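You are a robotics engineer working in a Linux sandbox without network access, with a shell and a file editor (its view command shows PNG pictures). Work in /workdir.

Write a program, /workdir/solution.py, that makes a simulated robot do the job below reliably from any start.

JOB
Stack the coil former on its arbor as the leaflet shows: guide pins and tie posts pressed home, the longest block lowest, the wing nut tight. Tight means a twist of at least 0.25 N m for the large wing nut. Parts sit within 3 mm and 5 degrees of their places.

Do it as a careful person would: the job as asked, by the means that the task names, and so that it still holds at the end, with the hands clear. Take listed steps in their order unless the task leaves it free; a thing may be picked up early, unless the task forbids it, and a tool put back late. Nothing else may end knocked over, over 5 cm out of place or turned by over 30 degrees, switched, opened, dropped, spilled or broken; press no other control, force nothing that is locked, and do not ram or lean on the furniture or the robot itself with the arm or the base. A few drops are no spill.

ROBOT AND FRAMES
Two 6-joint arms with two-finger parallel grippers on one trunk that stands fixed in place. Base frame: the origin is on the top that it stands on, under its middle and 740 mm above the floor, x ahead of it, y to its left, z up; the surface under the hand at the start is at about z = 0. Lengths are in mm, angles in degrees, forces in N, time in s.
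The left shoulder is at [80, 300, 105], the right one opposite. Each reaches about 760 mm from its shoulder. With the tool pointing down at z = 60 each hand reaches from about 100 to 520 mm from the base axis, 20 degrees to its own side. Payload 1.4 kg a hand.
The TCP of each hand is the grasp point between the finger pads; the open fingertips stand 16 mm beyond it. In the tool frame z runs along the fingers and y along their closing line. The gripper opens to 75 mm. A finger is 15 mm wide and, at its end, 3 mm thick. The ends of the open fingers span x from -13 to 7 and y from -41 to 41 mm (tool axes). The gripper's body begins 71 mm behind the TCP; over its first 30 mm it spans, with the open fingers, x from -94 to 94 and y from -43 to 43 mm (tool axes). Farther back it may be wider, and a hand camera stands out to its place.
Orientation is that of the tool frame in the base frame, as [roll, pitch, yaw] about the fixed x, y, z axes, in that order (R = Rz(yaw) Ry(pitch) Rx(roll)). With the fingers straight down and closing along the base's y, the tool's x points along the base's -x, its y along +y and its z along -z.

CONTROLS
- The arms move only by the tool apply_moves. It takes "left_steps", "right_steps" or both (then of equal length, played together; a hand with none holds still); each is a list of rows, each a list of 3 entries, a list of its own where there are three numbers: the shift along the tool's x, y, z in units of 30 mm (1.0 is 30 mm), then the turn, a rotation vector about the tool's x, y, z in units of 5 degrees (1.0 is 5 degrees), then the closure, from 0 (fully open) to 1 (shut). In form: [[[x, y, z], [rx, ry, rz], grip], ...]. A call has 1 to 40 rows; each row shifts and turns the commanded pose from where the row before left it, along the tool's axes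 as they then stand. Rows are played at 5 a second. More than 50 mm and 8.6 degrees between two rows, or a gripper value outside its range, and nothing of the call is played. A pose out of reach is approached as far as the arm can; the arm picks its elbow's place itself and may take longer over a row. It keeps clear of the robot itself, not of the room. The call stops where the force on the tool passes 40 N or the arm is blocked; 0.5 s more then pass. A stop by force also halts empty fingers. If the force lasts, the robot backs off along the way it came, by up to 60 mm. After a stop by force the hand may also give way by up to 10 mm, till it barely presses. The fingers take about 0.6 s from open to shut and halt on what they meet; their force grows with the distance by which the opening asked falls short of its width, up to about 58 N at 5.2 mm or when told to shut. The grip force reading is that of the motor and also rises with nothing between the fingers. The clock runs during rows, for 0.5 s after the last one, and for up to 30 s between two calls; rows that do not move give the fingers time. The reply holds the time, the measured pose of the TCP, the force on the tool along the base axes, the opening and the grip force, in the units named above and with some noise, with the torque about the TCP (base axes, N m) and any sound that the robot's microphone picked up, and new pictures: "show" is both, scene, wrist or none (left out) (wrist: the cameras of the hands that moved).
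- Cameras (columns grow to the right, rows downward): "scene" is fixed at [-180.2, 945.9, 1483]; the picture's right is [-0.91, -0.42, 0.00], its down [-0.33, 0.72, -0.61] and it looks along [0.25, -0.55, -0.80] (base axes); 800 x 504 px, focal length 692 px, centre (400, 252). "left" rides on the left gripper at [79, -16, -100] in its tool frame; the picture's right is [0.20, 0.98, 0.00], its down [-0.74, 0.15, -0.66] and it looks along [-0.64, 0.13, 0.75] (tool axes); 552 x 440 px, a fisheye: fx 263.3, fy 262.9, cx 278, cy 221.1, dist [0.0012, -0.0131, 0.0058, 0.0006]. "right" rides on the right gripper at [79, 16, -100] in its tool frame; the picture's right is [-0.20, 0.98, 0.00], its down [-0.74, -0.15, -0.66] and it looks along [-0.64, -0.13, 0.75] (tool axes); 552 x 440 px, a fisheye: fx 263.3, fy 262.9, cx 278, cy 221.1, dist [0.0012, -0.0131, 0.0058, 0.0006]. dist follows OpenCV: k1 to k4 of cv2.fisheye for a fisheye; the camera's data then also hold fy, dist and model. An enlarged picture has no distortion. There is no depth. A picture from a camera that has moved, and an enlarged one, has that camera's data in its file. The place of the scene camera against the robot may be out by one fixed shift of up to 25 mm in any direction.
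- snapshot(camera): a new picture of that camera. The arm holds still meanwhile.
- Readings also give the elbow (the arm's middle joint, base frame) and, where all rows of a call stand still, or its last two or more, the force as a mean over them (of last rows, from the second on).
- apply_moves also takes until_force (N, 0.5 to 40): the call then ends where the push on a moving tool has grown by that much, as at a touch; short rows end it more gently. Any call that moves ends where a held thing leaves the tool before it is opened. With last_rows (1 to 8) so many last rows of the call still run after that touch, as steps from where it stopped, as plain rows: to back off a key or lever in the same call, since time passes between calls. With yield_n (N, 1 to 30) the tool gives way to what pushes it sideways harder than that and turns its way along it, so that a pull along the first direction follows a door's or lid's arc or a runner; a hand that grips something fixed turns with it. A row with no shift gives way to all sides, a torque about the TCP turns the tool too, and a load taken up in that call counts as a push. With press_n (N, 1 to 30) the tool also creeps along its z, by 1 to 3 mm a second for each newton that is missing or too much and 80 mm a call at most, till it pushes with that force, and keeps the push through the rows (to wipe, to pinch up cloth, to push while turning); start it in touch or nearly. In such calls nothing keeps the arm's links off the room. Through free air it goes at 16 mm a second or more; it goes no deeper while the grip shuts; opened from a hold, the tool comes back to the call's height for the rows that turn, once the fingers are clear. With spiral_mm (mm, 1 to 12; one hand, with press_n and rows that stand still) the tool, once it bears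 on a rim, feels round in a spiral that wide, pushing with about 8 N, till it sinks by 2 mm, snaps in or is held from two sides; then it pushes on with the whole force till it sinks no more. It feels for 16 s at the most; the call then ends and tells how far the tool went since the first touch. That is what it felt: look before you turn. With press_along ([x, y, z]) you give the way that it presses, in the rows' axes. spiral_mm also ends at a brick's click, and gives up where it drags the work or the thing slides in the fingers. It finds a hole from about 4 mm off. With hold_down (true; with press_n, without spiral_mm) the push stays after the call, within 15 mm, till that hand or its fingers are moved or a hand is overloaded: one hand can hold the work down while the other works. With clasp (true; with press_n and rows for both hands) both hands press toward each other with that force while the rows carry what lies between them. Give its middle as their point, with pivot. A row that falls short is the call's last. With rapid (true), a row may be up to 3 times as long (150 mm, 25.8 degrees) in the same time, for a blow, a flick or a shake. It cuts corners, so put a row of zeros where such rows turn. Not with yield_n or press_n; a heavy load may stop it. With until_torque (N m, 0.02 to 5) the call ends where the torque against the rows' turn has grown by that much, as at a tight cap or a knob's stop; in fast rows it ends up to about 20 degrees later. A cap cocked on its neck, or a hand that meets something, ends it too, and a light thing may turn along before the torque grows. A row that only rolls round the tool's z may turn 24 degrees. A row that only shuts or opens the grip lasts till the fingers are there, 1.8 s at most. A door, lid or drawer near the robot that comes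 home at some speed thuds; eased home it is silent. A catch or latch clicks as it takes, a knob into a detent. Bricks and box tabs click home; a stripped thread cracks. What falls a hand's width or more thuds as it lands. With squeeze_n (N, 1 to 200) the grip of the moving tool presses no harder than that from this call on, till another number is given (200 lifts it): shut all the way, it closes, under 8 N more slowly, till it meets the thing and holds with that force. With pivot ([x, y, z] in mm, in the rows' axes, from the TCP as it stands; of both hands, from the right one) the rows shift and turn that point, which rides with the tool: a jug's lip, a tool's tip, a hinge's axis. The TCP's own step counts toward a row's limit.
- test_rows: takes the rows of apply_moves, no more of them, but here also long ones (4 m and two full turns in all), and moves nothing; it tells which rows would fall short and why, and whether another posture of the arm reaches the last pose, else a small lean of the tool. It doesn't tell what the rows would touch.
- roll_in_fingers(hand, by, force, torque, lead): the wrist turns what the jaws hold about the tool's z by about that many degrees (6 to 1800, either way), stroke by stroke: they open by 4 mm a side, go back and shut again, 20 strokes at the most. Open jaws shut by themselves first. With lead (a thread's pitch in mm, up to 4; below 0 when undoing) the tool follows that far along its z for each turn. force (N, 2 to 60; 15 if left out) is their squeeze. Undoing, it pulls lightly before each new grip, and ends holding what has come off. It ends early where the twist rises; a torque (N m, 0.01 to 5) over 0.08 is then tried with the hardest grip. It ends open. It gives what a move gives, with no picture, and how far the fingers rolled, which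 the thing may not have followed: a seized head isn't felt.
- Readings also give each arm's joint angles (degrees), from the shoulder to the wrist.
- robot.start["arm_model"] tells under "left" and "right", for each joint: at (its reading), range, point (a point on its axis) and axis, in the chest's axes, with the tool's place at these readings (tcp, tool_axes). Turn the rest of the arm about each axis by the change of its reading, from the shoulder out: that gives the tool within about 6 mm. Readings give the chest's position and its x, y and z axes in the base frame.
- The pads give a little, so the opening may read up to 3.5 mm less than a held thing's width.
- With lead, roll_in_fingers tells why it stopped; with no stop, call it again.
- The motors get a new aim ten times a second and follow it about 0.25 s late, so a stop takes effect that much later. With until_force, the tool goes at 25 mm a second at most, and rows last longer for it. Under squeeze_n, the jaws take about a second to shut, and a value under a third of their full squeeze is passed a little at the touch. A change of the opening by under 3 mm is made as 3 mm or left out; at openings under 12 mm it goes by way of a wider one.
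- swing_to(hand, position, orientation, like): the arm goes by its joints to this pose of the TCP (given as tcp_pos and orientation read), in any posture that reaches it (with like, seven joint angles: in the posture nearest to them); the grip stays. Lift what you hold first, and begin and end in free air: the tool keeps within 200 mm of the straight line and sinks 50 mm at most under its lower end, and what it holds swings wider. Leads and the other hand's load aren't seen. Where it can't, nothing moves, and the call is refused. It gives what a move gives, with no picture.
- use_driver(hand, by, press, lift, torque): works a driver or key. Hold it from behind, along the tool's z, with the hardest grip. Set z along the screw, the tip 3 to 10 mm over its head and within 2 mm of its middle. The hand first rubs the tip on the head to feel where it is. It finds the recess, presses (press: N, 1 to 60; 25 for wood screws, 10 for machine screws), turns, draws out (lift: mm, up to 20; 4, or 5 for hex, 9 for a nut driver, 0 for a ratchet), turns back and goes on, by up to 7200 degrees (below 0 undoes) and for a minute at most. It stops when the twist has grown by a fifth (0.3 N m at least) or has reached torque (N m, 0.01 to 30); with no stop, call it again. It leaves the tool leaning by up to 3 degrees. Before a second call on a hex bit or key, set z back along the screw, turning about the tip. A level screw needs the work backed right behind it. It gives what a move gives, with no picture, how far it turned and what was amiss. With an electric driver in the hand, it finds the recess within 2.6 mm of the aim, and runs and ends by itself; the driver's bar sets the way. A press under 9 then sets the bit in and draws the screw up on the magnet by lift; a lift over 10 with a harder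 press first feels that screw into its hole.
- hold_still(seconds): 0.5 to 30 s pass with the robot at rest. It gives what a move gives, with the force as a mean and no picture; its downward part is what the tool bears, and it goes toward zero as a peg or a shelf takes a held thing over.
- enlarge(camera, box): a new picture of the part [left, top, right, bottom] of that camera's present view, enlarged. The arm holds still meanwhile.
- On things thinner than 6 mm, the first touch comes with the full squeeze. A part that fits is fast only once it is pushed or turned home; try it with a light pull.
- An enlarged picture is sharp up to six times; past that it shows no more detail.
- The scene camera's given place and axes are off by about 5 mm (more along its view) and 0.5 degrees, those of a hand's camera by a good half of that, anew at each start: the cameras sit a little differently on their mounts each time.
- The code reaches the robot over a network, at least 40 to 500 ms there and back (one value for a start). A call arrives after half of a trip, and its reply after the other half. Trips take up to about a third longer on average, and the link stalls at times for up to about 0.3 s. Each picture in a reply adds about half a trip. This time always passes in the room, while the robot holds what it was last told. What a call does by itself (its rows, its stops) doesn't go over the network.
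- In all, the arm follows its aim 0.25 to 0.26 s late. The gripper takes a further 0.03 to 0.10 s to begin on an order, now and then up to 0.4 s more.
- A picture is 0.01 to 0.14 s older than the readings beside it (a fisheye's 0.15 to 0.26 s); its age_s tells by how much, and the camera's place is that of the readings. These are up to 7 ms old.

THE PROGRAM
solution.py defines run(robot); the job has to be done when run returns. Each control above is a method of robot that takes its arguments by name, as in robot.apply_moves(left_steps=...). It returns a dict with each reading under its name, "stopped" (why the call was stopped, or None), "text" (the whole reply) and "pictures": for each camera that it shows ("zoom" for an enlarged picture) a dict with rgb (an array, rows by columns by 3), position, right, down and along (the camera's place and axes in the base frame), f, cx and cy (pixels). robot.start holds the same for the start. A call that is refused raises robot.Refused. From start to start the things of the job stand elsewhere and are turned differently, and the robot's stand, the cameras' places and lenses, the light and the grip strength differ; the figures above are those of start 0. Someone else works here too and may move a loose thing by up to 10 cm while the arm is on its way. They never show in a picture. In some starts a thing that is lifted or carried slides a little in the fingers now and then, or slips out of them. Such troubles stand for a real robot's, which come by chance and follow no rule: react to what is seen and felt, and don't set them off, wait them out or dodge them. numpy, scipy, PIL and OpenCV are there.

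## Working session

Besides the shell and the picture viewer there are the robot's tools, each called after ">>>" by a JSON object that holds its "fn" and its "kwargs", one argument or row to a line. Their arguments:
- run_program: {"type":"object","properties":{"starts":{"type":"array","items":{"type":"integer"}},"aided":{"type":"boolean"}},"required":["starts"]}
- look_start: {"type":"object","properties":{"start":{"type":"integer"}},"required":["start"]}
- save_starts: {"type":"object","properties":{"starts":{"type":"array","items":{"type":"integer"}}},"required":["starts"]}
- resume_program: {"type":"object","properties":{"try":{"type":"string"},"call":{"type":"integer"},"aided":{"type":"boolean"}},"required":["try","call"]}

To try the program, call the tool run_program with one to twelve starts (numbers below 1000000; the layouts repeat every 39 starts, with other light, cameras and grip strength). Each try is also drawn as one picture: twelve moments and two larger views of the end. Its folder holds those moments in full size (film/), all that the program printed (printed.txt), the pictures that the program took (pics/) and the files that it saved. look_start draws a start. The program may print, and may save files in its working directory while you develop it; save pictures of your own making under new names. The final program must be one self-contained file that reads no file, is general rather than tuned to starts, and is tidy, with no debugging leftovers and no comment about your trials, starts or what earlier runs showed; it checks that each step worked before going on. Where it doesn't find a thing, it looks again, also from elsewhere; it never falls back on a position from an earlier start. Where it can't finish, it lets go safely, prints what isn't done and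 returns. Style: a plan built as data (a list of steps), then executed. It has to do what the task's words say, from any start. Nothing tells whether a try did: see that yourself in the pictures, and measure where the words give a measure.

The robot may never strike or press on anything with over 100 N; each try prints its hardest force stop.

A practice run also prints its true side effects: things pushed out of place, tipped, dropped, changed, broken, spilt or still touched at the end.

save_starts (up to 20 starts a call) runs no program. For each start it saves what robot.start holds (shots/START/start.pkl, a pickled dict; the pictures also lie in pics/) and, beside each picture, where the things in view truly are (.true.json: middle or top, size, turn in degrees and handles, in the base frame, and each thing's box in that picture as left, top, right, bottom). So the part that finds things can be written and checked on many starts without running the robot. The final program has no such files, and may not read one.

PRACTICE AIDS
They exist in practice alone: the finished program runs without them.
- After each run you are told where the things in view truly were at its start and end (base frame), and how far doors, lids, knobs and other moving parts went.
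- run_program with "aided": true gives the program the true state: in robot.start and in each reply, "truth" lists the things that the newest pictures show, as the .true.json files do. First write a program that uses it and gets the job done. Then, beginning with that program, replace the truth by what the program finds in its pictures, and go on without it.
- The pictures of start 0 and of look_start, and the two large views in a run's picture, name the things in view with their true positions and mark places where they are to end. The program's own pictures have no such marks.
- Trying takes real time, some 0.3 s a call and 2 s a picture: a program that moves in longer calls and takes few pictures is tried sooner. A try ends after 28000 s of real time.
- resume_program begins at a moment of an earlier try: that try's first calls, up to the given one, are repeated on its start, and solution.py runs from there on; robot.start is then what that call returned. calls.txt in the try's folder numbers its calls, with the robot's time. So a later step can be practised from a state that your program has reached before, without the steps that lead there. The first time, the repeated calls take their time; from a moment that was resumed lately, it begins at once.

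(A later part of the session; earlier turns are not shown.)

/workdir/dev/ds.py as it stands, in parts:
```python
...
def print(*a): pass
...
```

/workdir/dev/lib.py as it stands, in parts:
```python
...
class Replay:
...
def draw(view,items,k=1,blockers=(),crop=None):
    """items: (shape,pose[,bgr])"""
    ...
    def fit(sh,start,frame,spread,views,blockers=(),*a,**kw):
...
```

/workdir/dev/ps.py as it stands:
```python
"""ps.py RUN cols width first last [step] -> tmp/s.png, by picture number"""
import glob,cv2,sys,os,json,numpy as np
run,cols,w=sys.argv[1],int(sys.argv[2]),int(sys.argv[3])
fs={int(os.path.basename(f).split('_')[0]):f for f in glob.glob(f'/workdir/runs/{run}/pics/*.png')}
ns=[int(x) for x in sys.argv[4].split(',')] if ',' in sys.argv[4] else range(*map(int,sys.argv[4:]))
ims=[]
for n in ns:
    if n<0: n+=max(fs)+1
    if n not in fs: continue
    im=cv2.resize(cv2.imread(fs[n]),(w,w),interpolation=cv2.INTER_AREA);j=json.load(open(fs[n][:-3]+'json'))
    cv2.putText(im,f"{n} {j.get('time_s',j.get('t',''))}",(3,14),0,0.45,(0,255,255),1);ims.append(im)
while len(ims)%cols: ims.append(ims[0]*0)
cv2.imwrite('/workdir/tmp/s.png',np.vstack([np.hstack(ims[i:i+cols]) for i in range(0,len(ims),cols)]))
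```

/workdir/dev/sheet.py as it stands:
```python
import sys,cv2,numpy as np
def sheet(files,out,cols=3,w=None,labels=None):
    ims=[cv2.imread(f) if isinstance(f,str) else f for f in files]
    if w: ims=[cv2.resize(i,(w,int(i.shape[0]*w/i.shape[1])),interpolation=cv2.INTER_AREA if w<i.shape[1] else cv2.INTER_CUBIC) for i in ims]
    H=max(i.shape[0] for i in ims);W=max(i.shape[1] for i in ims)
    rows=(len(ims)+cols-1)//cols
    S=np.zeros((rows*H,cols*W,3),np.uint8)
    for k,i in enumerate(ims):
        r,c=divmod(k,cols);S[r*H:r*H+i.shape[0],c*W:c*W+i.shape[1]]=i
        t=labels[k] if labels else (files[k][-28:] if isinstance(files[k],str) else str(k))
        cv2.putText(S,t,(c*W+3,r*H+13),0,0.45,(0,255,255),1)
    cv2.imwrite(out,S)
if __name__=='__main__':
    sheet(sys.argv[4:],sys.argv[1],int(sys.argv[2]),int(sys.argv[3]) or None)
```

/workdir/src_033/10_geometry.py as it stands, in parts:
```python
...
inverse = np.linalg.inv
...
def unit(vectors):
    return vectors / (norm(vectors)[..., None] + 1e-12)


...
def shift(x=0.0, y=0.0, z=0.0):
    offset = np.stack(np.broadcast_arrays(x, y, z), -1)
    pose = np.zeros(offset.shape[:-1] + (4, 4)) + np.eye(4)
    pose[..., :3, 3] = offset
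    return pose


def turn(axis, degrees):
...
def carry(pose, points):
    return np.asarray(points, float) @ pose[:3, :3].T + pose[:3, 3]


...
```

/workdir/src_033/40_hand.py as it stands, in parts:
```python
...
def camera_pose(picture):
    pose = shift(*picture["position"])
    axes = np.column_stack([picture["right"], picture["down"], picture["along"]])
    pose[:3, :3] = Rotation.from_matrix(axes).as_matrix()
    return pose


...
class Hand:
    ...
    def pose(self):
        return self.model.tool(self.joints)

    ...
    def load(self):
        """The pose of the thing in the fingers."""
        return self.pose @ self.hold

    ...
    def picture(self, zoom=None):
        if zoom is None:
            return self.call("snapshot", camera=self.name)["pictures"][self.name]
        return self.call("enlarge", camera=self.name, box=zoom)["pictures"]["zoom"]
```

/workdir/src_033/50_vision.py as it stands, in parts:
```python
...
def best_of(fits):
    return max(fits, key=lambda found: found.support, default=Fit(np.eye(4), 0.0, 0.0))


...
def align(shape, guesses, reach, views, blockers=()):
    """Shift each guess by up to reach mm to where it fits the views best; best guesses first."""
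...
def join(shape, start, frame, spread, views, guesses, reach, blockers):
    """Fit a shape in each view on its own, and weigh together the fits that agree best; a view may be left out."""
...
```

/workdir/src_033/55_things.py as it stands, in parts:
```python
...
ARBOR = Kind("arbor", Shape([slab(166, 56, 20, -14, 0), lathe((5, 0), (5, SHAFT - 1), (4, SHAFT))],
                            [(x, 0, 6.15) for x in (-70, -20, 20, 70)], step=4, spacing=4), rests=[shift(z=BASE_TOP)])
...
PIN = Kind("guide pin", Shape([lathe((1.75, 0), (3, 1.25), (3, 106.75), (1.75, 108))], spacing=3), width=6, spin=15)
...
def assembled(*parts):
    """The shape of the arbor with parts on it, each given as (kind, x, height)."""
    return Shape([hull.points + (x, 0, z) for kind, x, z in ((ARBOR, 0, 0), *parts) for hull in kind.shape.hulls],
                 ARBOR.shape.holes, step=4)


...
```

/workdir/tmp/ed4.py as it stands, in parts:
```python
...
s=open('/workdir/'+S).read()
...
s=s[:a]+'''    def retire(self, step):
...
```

View /workdir/tmp/s.png

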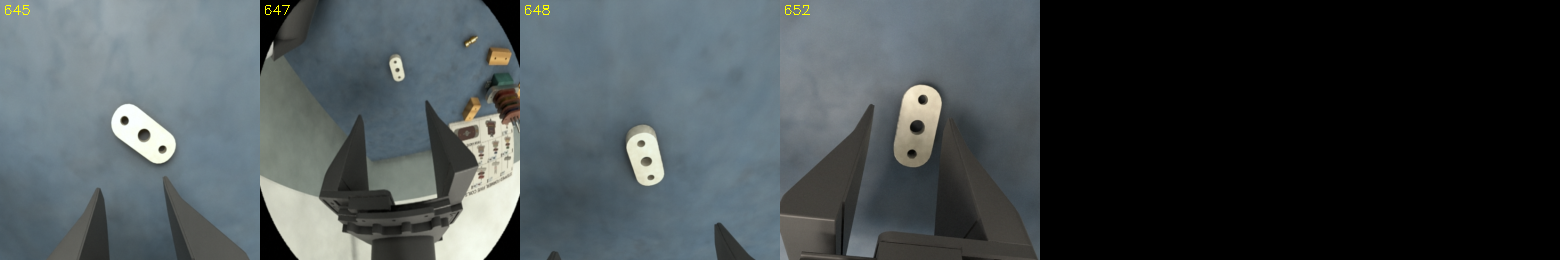

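```bash
cd /workdir; python dev/ps.py 034_start584 6 260 560 660; for n in $(ls runs/034_start584/pics | grep json | sort -n | tail -22); do echo -n "$n "; cut -c1-170 runs/034_start584/pics/$n | sed 's/"right.*"along/"along/'; echo; done; tail -75 runs/034_start584/calls.txt | awk '{printf "%s:%s%s ", $1,$2,substr($4,1,2)}'
```

```text
575_zoom.json {"position": [378.8, 279.4, 234.6], "along": [0.091, -0.985, -0.1466], "f": 340.9, "cx": 258.4, "cy":

576_zoom.json {"position": [279.2, -79.8, 318.4], "along": [0.5533, 0.8066, -0.2081], "f": 916.0, "cx": 221.3, "c

582_zoom.json {"position": [379.4, 287.8, 205.2], "along": [0.077, -0.9865, -0.1448], "f": 426.5, "cx": 233.7, "cy":

583_zoom.json {"position": [279.2, -79.8, 318.4], "along": [0.5532, 0.8066, -0.208], "f": 945.6, "cx": 369.9, "cy

586_zoom.json {"position": [332.8, 439.8, 93.9], "along": [0.9884, 0.0277, -0.1495], "f": 294.0, "cx": 208.8, "cy

590_zoom.json {"position": [337.7, 448.0, 95.9], "along": [0.9909, 0.0273, -0.1315], "f": 338.8, "cx": 258.3, "cy"

593_zoom.json {"position": [375.9, 273.5, 234.6], "along": [0.0975, -0.9807, -0.17], "f": 336.6, "cx": 253.3, "cy"

594_zoom.json {"position": [224.1, -44.1, 318.2], "along": [0.7477, 0.6357, -0.1918], "f": 881.8, "cx": 234.5, "c

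598_zoom.json {"position": [377.7, 275.7, 214.5], "along": [0.1096, -0.9807, -0.1623], "f": 336.6, "cx": 253.3, "c

599_zoom.json {"position": [224.1, -44.1, 318.2], "along": [0.7477, 0.6358, -0.1916], "f": 908.5, "cx": 275.8, "c

604_zoom.json {"position": [375.4, 282.0, 215.0], "along": [0.1099, -0.981, -0.1602], "f": 421.3, "cx": 223.9, "c

605_zoom.json {"position": [224.1, -44.0, 318.2], "along": [0.7476, 0.6359, -0.1916], "f": 939.9, "cx": 365.4, "c

608_zoom.json {"position": [247.7, -174.5, 161.0], "along": [0.375, -0.515, -0.7709], "f": 342.1, "cx": 296.0, "c

612_zoom.json {"position": [140.2, -151.3, 80.5], "along": [0.8274, -0.5448, -0.1362], "f": 330.4, "cx": 251.9, "c

615_zoom.json {"position": [247.3, -165.9, 165.1], "along": [0.3701, -0.5139, -0.774], "f": 346.7, "cx": 279.8, "

618_zoom.json {"position": [142.0, -151.4, 83.0], "along": [0.8284, -0.5433, -0.1358], "f": 329.2, "cx": 255.9, "c

624_zoom.json {"position": [308.3, -266.7, 176.8], "along": [-0.2596, 0.3808, -0.8874], "f": 436.0, "cx": 251.8

627_zoom.json {"position": [144.7, -150.5, 80.8], "along": [0.8307, -0.5442, -0.1176], "f": 326.0, "cx": 256.0, "cy

645_zoom.json {"position": [274.1, -186.2, 187.7], "along": [0.2054, -0.3772, -0.9031], "f": 405.1, "cx": 273.1, "

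647_right.json {"position": [98.4, -191.5, 246.1], "along": [0.8395, -0.1599, -0.5194], "f": 263.3, "cx": 278.0, "cy

648_zoom.json {"position": [98.4, -191.5, 246.1], "along": [0.8395, -0.16, -0.5193], "f": 623.7, "cx": 233.6, "cy":

652_zoom.json {"position": [290.5, -191.8, 181.9], "along": [-0.1719, -0.1279, -0.9768], "f": 497.9, "cx": 273.2

532:1236.6ap 533:1238.0ap 534:1240.3ap 535:1240.4en 536:1245.9ap 537:1249.7ap 538:1249.8en 539:1250.4en 540:1253.9ap 541:1256.0ap 542:1256.1en 543:1256.6en 544:1260.3ap 545:1262.4ap 546:1264.2ap 547:1267.4ap 548:1267.5en 549:1268.0en 550:1275.0ap 551:1279.5ap 552:1279.6en 553:1281.3ap 554:1284.6ap 555:1293.9ap 556:1294.1en 557:1304.1ap 558:1307.1ap 559:1307.4en 560:1311.3ap 561:1320.4ap 562:1320.5en 563:1323.9ap 564:1326.6ap 565:1333.5ap 566:1339.3ap 567:1339.4en 568:1345.4ap 569:1354.3ap 570:1354.4en 571:1357.8ap 572:1360.6ap 573:1362.7ap 574:1366.2ap 575:1367.0sw 576:1368.6ap 577:1369.9ap 578:1370.9sw 579:1374.5ap 580:1375.4sw 581:1376.8ap 582:1377.7sw 583:1378.5sw 584:1385.4ap 585:1388.9ap 586:1389.0en 587:1393.3ap 588:1393.4sn 589:1393.8en 590:1396.4ap 591:1407.0ap 592:1407.1en 593:1408.9ap 594:1413.8ap 595:1414.6sw 596:1415.4sw 597:1416.3ap 598:1417.9ap 599:1420.4ap 600:1421.8ap 601:1422.7sw 602:1423.6sw 603:1424.5ap 604:1425.4sw 605:1426.2sw 606:1428.1ap 
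```

View /workdir/tmp/s.png

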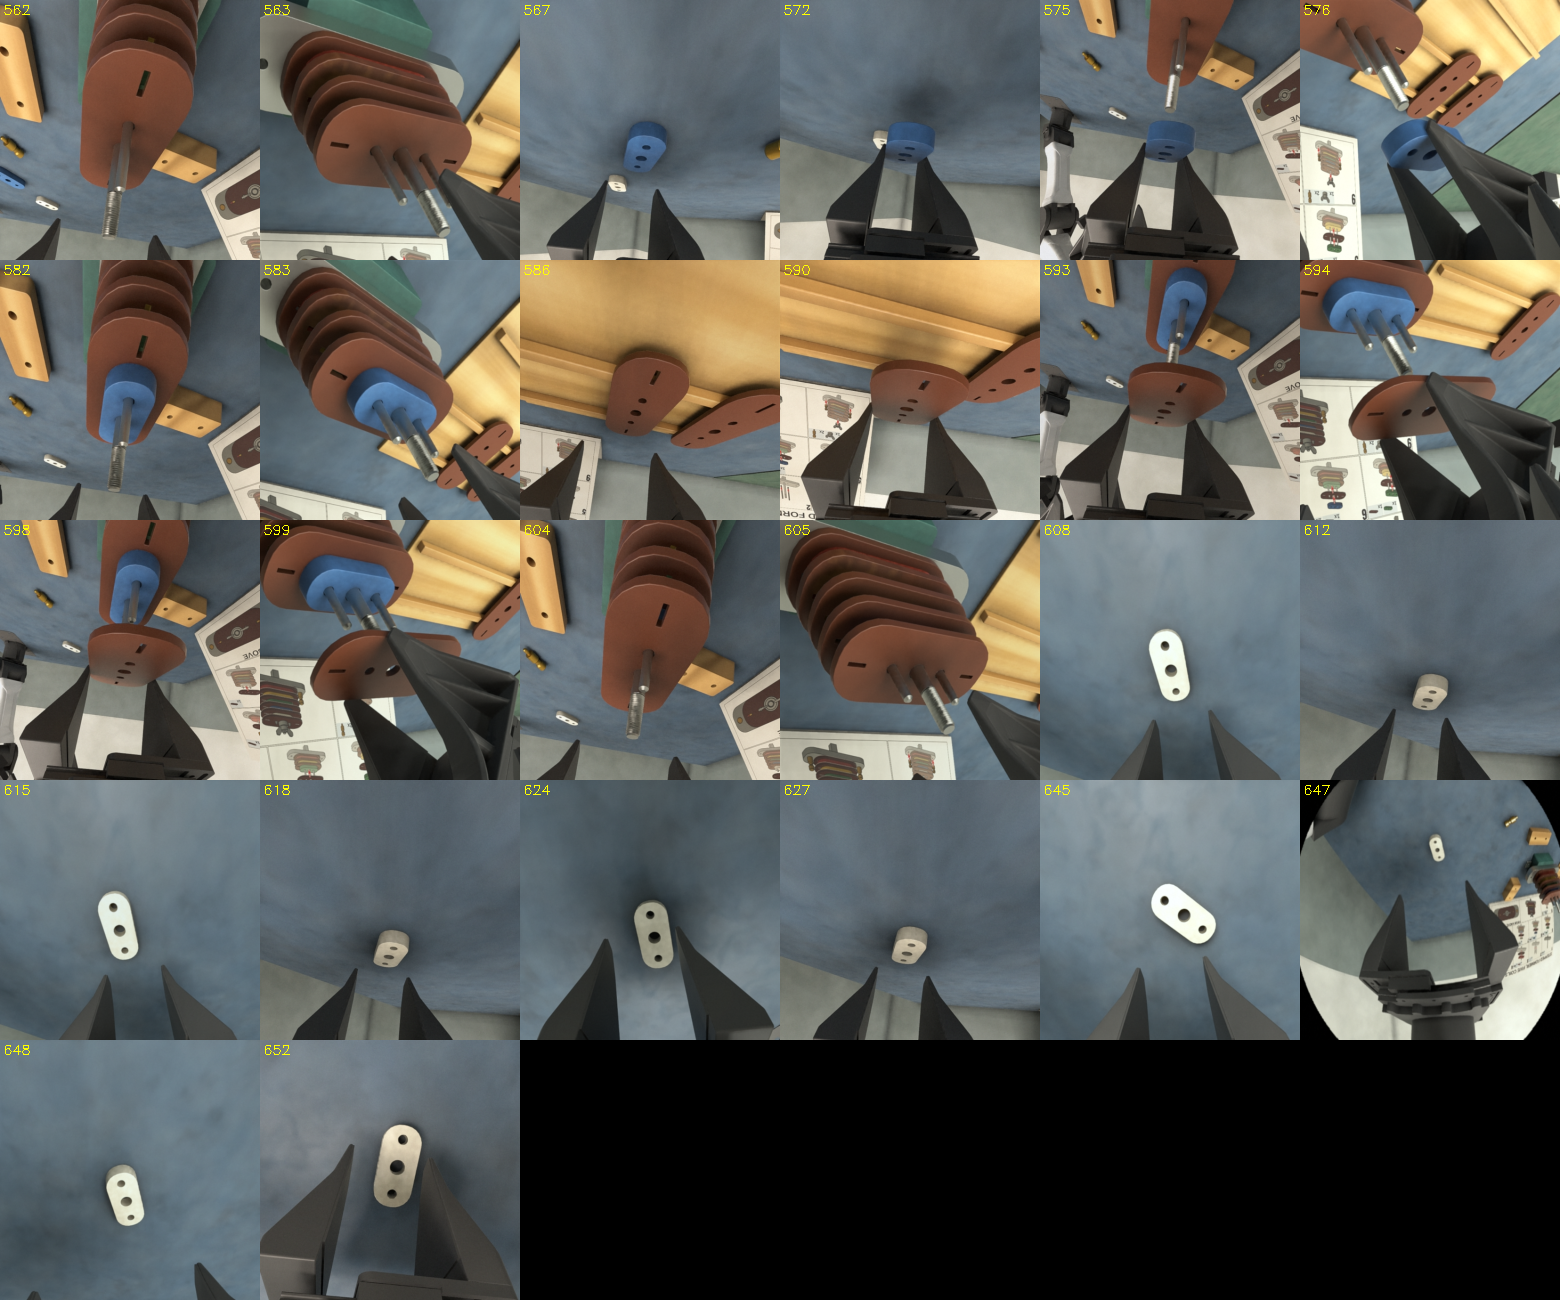

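View /workdir/runs/034_start584/film.png

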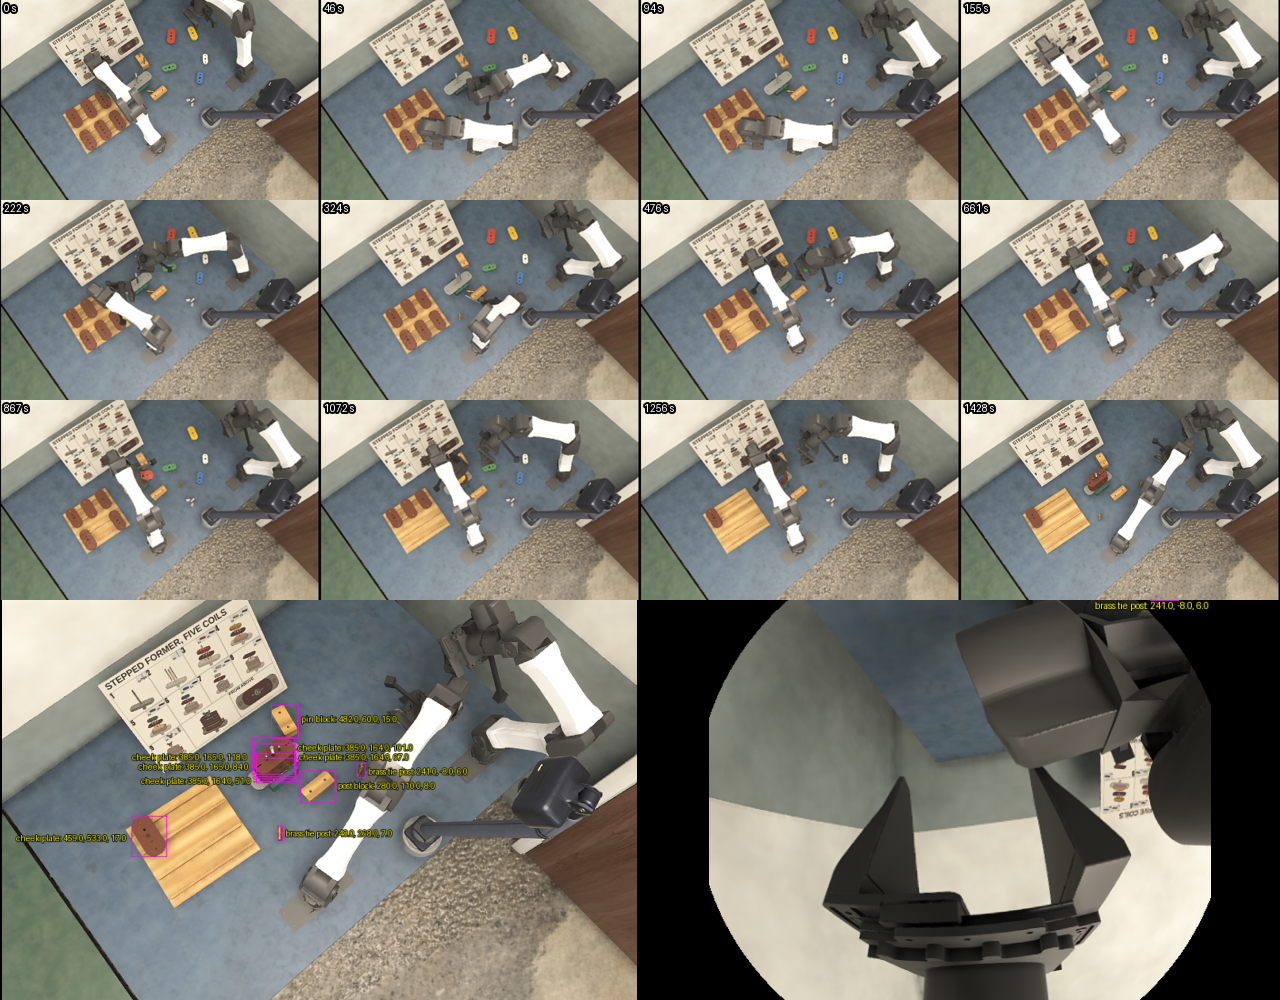

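```bash
cd /workdir; python - <<'E'
import glob,os,subprocess
for run in ('034_start579',):
    ns=sorted(int(os.path.basename(f).split('_')[0]) for f in glob.glob(f'runs/{run}/pics/*zoom.png'))
    print(len(ns),ns[0],ns[-1])
    sel=ns[40::7][:48]
    subprocess.run(['python','dev/ps.py',run,'8','200',','.join(map(str,sel))])
E
```

```text
318 50 1170
```

View /workdir/tmp/s.png

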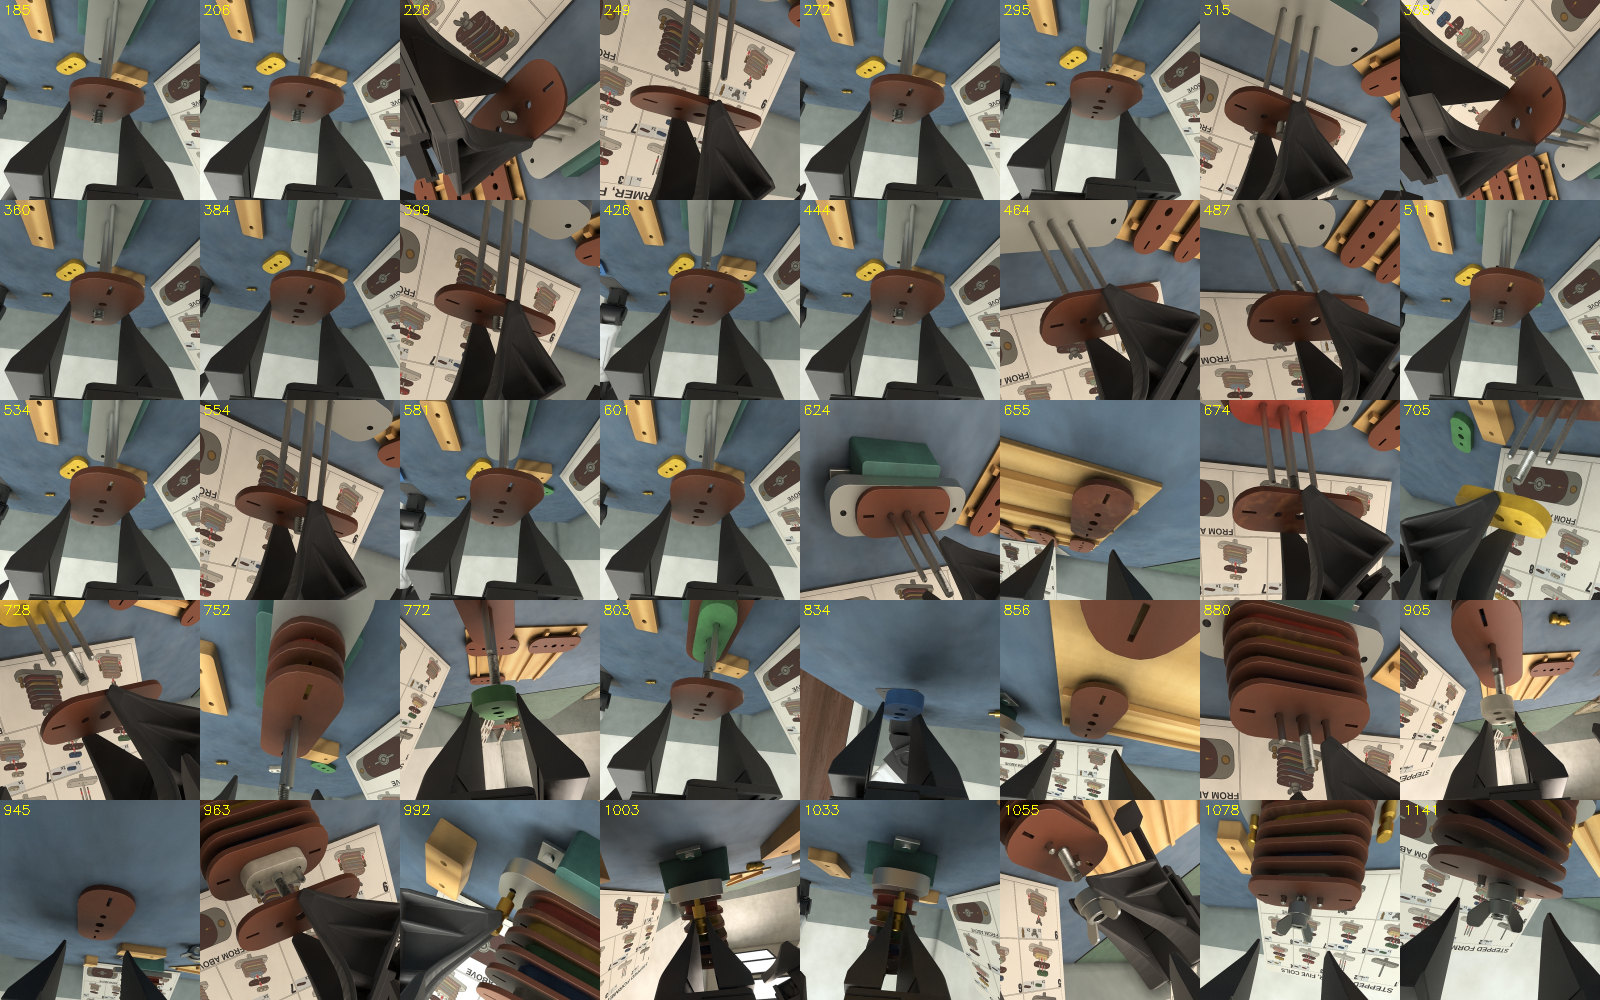

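```bash
cd /workdir; ls runs/034_start579/pics | grep png | sort -n | awk -F_ '$1>140 && $1<260{printf "%s ",$1}'; python dev/ps.py 034_start579 3 530 185,249,315,295,384,487; sed -n 1,150p src/50_vision.py
```

```text
141 147 151 152 157 158 162 163 170 171 176 177 185 186 192 196 197 200 202 206 207 211 212 219 220 225 226 234 235 239 243 244 248 249 253 254 258 259 # ------------------------------------------------------------------------------------------------------ seeing

FIELD_OF_VIEW = 59.5                    # from the axis to the rim of the lens


@dataclass
class Fit:
    """A shape fitted to edges.  What the edges alone tell about a further motion is rows @ motion = values."""
    pose: np.ndarray
    support: float                      # the share of the expected edges that is there
    seen: float                         # the share of the outline that is in view
    rows: np.ndarray = None
    values: np.ndarray = None


def best_of(fits):
    return max(fits, key=lambda found: found.support, default=Fit(np.eye(4), 0.0, 0.0))


class View:
    """A hand camera's picture, with the camera's pose and the joint angles at which it was taken."""

    def __init__(self, hand, picture):
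        self.hand, self.picture = hand, picture
        self.joints, self.gripper = hand.joints, gripper(round(hand.opening))
        self.pose = hand.model.camera(hand.joints)
        self.doubt = np.zeros((6, 6))                   # the covariance of that pose, where it matters
        self.image = cv2.GaussianBlur(picture["rgb"].astype(np.float32) * hand.balance, (0, 0), 0.7)

    @property
    def eye(self):
        return where(self.pose)

    @property
    def tool(self):
        return self.pose @ inverse(self.hand.model.lens())

    def pixels(self, points):
        picture, local = self.picture, carry(inverse(self.pose), points)
        if picture.get("model") == "fisheye":
            radius = norm(local[..., :2]) + 1e-9
            angle = np.arctan2(radius, local[..., Z])
            scale = angle * np.polyval([*picture["dist"][::-1], 1], np.minimum(angle, 1.3) ** 2) / radius
        else:
            scale = 1 / np.maximum(local[..., Z], 1)
        focal = [picture["f"], picture.get("fy", picture["f"])]
        return local[..., :2] * scale[..., None] * focal + [picture["cx"], picture["cy"]]

    def frames(self, points):
        """Which points fall inside the picture."""
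        pixels, size = self.pixels(points), np.array(self.image.shape[1::-1])
        ahead = unit(points - self.eye) @ self.pose[:3, Z] > math.cos(FIELD_OF_VIEW * RAD)
        return ahead & ((pixels > 3) & (pixels < size - 4)).all(-1)

    def with_gripper(self, blockers):
        """Blockers are (shape, pose, allowance); None stands for none, not even the camera's own gripper."""
        return [] if blockers is None else [(self.gripper, self.tool, 1.0), *blockers]

    def shows(self, points, blockers):
        """Which points are in plain view."""
        shown = self.frames(points)
        for shape, pose, grow in self.with_gripper(blockers):
            back = inverse(pose)
            shown[shown] = ~shape.hides(carry(back, self.eye), carry(back, points[shown]), grow)
        return shown

    def cover(self, blockers):
        """A mask of the pixels that the gripper and the blockers take up."""
        mask = np.zeros(self.image.shape[:2], np.float32)
        for shape, pose, _ in self.with_gripper(blockers):
            for hull in shape.hulls:
                corners = carry(pose, hull.points[hull.vertices])
                points = np.linspace(corners, corners[:, None], 5).reshape(-1, 3) if len(corners) < 20 else corners
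                points = points[unit(points - self.eye) @ self.pose[:3, Z] > 0.1]
                if len(points) > 2:
                    cv2.fillConvexPoly(mask, cv2.convexHull(self.pixels(points).astype(np.int32)), 1)
        return cv2.dilate(mask, np.ones((5, 5)))

    def sample(self, image, pixels):
        """The image's values at pixels that are given as a table of (column, row)."""
        return cv2.remap(image, pixels.astype(np.float32), None, cv2.INTER_LINEAR, borderMode=cv2.BORDER_CONSTANT)

    def grain(self):
        """The direction of the edge at each pixel, as cosine and sine of twice its angle; zero where there is none."""
        dx, dy = (cv2.Sobel(self.image, cv2.CV_32F, *order, scale=1 / 8) for order in ((1, 0), (0, 1)))
        xx, xy, yy = ((a * b).sum(2) for a, b in ((dx, dx), (dx, dy), (dy, dy)))
        return np.dstack([xx - yy, 2 * xy]) / (xx + yy + 5 ** 2)[..., None]

    def expect(self, shape, pose, blockers):
        """The shape's edge points that should show, their pixels and normals, and their share of the outline."""
        edges = shape.outline(carry(inverse(pose), self.eye))
        shown = self.shows(carry(pose, edges[:, 0]), blockers)
        points, directions = edges[shown, 0], edges[shown, 1]
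        pixels = self.pixels(carry(pose, points))
        along = unit(self.pixels(carry(pose, points + 0.1 * directions)) - pixels)
        return points, pixels, along[:, ::-1] * [1, -1], shown.sum() / max(len(shown), 1)

    def agreement(self, pixels, normals, shifts=np.zeros((1, 2))):
        """How well the picture's edges run like the expected ones, for each shift of them and each point."""
        twice = np.column_stack([normals[:, 0] ** 2 - normals[:, 1] ** 2, 2 * normals[:, 0] * normals[:, 1]])
        return (self.sample(self.grain, pixels + shifts[:, None]) * twice).sum(-1)

    def nearest_edges(self, pixels, normals, reach):
        """How far along its normal each pixel is from an edge; not a number where none is within reach."""
        steps = np.arange(-reach - 1, reach + 1.01, 0.5)
        line = pixels[:, None] + steps[:, None] * normals[:, None]
        aside = normals[:, None, ::-1] * [1, -1]
        profile = sum(self.sample(self.image, line + k * aside) for k in (-1, 0, 1)) / 3
        slope, steps = norm(profile[:, 2:] - profile[:, :-2]), steps[2:-2]
        before, here, after = slope[:, :-2], slope[:, 1:-1], slope[:, 2:]
        peaks = (here >= after) & (here > before) & (here > 4)
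        rating = peaks * np.minimum(here, 20 + 0.15 * here) * np.exp(-0.5 * (steps / (0.8 * reach)) ** 2)
        best = np.arange(len(pixels)), rating.argmax(1)
        fine = 0.25 * (before - after)[best] / np.minimum((before - 2 * here + after)[best], -1e-6)
        return np.where(peaks[best], steps[best[1]] + fine, np.nan)

    def rate_shifts(self, shape, pose, reach, blockers):
        """How well the shape fits when it is shifted by up to reach mm across the picture.

        Returns three axes, the last of them along the line of sight, and a square table over the first two.
        """
        points, pixels, normals, seen = self.expect(shape, pose, blockers)
        if len(points) < 15:
            return None
        middle = carry(pose, points.mean(0))
        axes = np.linalg.svd([middle - self.eye])[2][::-1]
        scale = self.pixels(middle + axes[:2]) - self.pixels(middle)
        steps = np.linspace(-reach, reach, 2 * min(math.ceil(reach * norm(scale).max() / 1.5), 22) + 1)
        thin = slice(None, None, 1 + len(pixels) // 200)
        ratings = self.agreement(pixels[thin], normals[thin], np.column_stack(grid(steps, steps)) @ scale).mean(1)
        return axes, ratings.reshape(len(steps), -1) * min(1, 0.4 + 0.8 * seen)


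def align(shape, guesses, reach, views, blockers=()):
    """Shift each guess by up to reach mm to where it fits the views best; best guesses first."""
    rated = []
    for guess in guesses:
        tables = list(filter(None, (view.rate_shifts(shape, guess, reach, blockers) for view in views)))
        if tables:
            steps = np.linspace(-reach, reach, len(tables[0][1]))
            moves = np.column_stack(grid(steps, steps, steps if tables[1:] else 0)) @ tables[0][0]
            ratings = -0.05 * norm(moves) / reach
            for axes, table in tables:
                cells = np.rint((axes[:2] @ moves.T / reach + 1).clip(0, 2) * (len(table) // 2)).astype(int)
                ratings += table[tuple(cells)]
            rated.append((ratings.max(), shift(*moves[ratings.argmax()]) @ guess))
    return [guess for _, guess in sorted(rated, key=lambda entry: -entry[0])]
```

View /workdir/tmp/s.png

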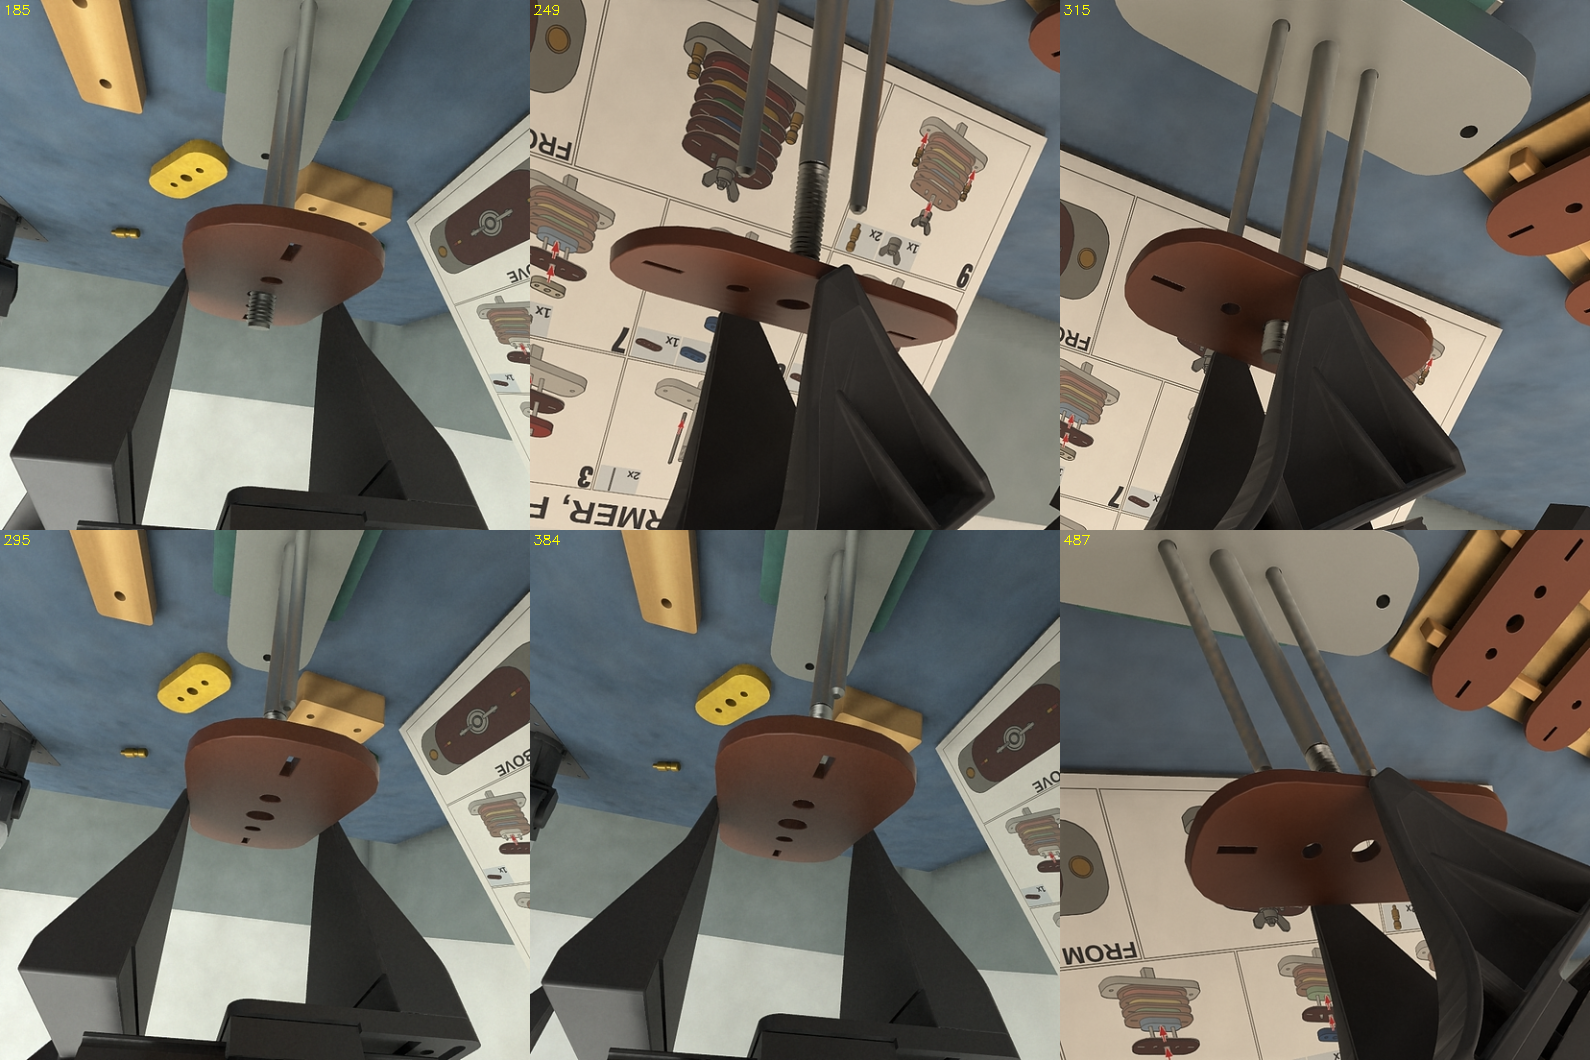

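```bash
cd /workdir; export OMP_NUM_THREADS=1; cat > dev/lean.py <<'E'
"""lean.py RUN x y pic... : lean of the pins' tops from saved pictures of a clean run"""
exec(open('/workdir/dev/lib.py').read())
class PV(View):
    def __init__(s,run,n):
        f=glob.glob(f'/workdir/runs/{run}/pics/{n:03d}_*.png')[0];s.picture=json.load(open(f[:-3]+'json'));s.picture['rgb']=cv2.imread(f)[:,:,::-1].copy()
        s.pose=camera_pose(s.picture);s.doubt=np.zeros((6,6));s.image=cv2.GaussianBlur(s.picture['rgb'].astype(np.float32),(0,0),0.7)
def arbor_in(v,A):
    shape=assembled((PIN,-20,-10),(PIN,20,-10))
    t=np.linspace(-5,5,5)
    G=[shift(*v.pose[:3,2]*d)@A@turn(X,a)@turn(Y,b)@turn(Z,c) for a in t for b in t for c in t[::2] for d in(-10,10)]
    F=best_of(fit(shape,A,v.pose,np.array([20,20,20,5,5,5.]),[v],None,guess=g) for g in align(shape,G,35,[v],None)[:8])
    F=fit(ARBOR.shape,A,v.pose,np.array([20,20,20,5,5,5.]),[v],None,guess=F.pose)
    v.pose=A@inverse(F.pose)@v.pose;return F
if __name__=='__main__':
    run=sys.argv[1];A=shift(float(sys.argv[2]),float(sys.argv[3]),48)@turn(Z,90);IM=[]
    for n in map(int,sys.argv[4:]):
        v=PV(run,n);F=arbor_in(v,A);out=[];items=[(ARBOR.shape,A)]
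        for x in(-20,20):
            P=A@shift(x,0,-10);N=P@shift(z=5)
            f=best_of(fit(PIN.shape,P,N,(0.4,0.4,0.4,3,3,0.01),[v],None,guess=N@turn(X,a)@turn(Y,b)@shift(z=-5)) for a in(-1.5,0,1.5) for b in(-1.5,0,1.5))
            out.append(((inverse(P)@f.pose)[:2,2]*103).round(1));out.append(round(f.support,2));items.append((PIN.shape,f.pose,(0,255,0)))
        print(n,'arbor %.2f'%F.support,'sight',unit(carry(inverse(A),v.eye)[:2]).round(2),*out,flush=True);IM.append(draw(v,items,1,None))
    sheet(IM,'/workdir/tmp/s.png',4,400)
E
python dev/lean.py 034_start579 385 65 162 163 170 171 295 315 384 464 487 624 2>&1
```

```text
162 arbor 0.65 sight [0.99 0.13] [-8.  -0.9] 0.31 [2.8 0.5] 0.5
163 arbor 0.73 sight [-0.46  0.89] [ 1.2 -5.4] 0.38 [ 1.5 -2.4] 0.34
170 arbor 0.65 sight [0.99 0.14] [ 0.2 -4.4] 0.33 [-6.2 -1.2] 0.52
171 arbor 0.72 sight [-0.46  0.89] [-0.1 -8.1] 0.38 [ 1.9 -3.4] 0.32
295 arbor 0.54 sight [0.99 0.14] [4.5 0.3] 0.55 [-4.1 -1.1] 0.57
315 arbor 0.73 sight [-0.49  0.87] [-3.6 -2.8] 0.47 [-4.2  3.8] 0.37
384 arbor 0.50 sight [0.98 0.18] [8.2 1.1] 0.35 [-1.  -0.9] 0.72
464 arbor 0.72 sight [-0.6  0.8] [ 1.1 -7.9] 0.39 [-5.   2.5] 0.41
487 arbor 0.54 sight [-0.59  0.8 ] [-3.4  1.5] 0.6 [ 1.3 -4.5] 0.5
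624 arbor 0.72 sight [-0.6  0.8] [-0.5  0.5] 0.66 [-2.6  3.7] 0.42
```

View /workdir/tmp/s.png

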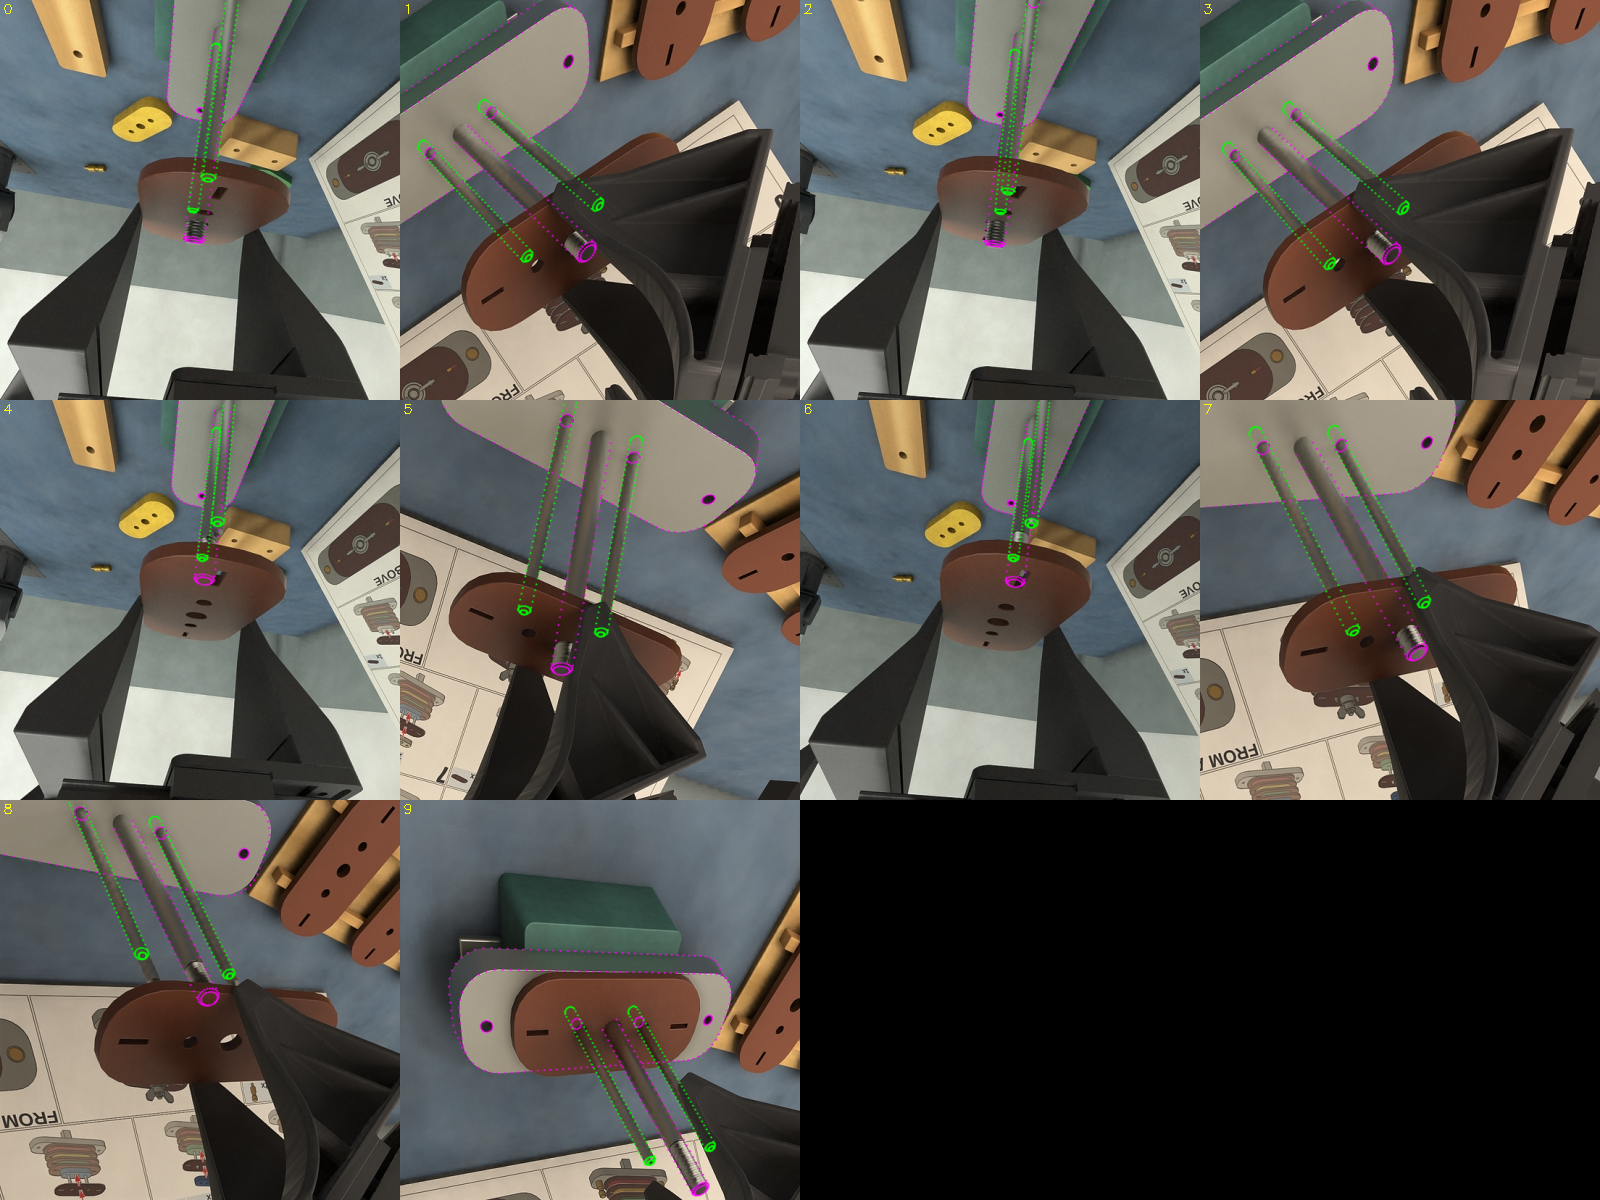

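```bash
cd /workdir; ls; cmp <(cat solution.py) <(cat solution.py) && wc -l solution.py; diff -r src src_033 && echo same; cat dev/build.sh
```

```text
__pycache__
dev
pics
runs
shots
solution.py
src
src_021
src_023
src_024
src_027
src_029
src_030
src_031
src_032
src_033
start0
tmp
2295 solution.py
same
#!/bin/bash
# build.sh [extra dev files...]  -> solution.py with the harness ; build.sh final -> clean
cd /workdir
if [ "$1" = final ]; then cat src/[0-9]*.py > solution.py; else cat src/[0-9]*.py "$@" dev/harness.py > solution.py; fi
python3 -m py_compile solution.py && wc -l solution.py
```

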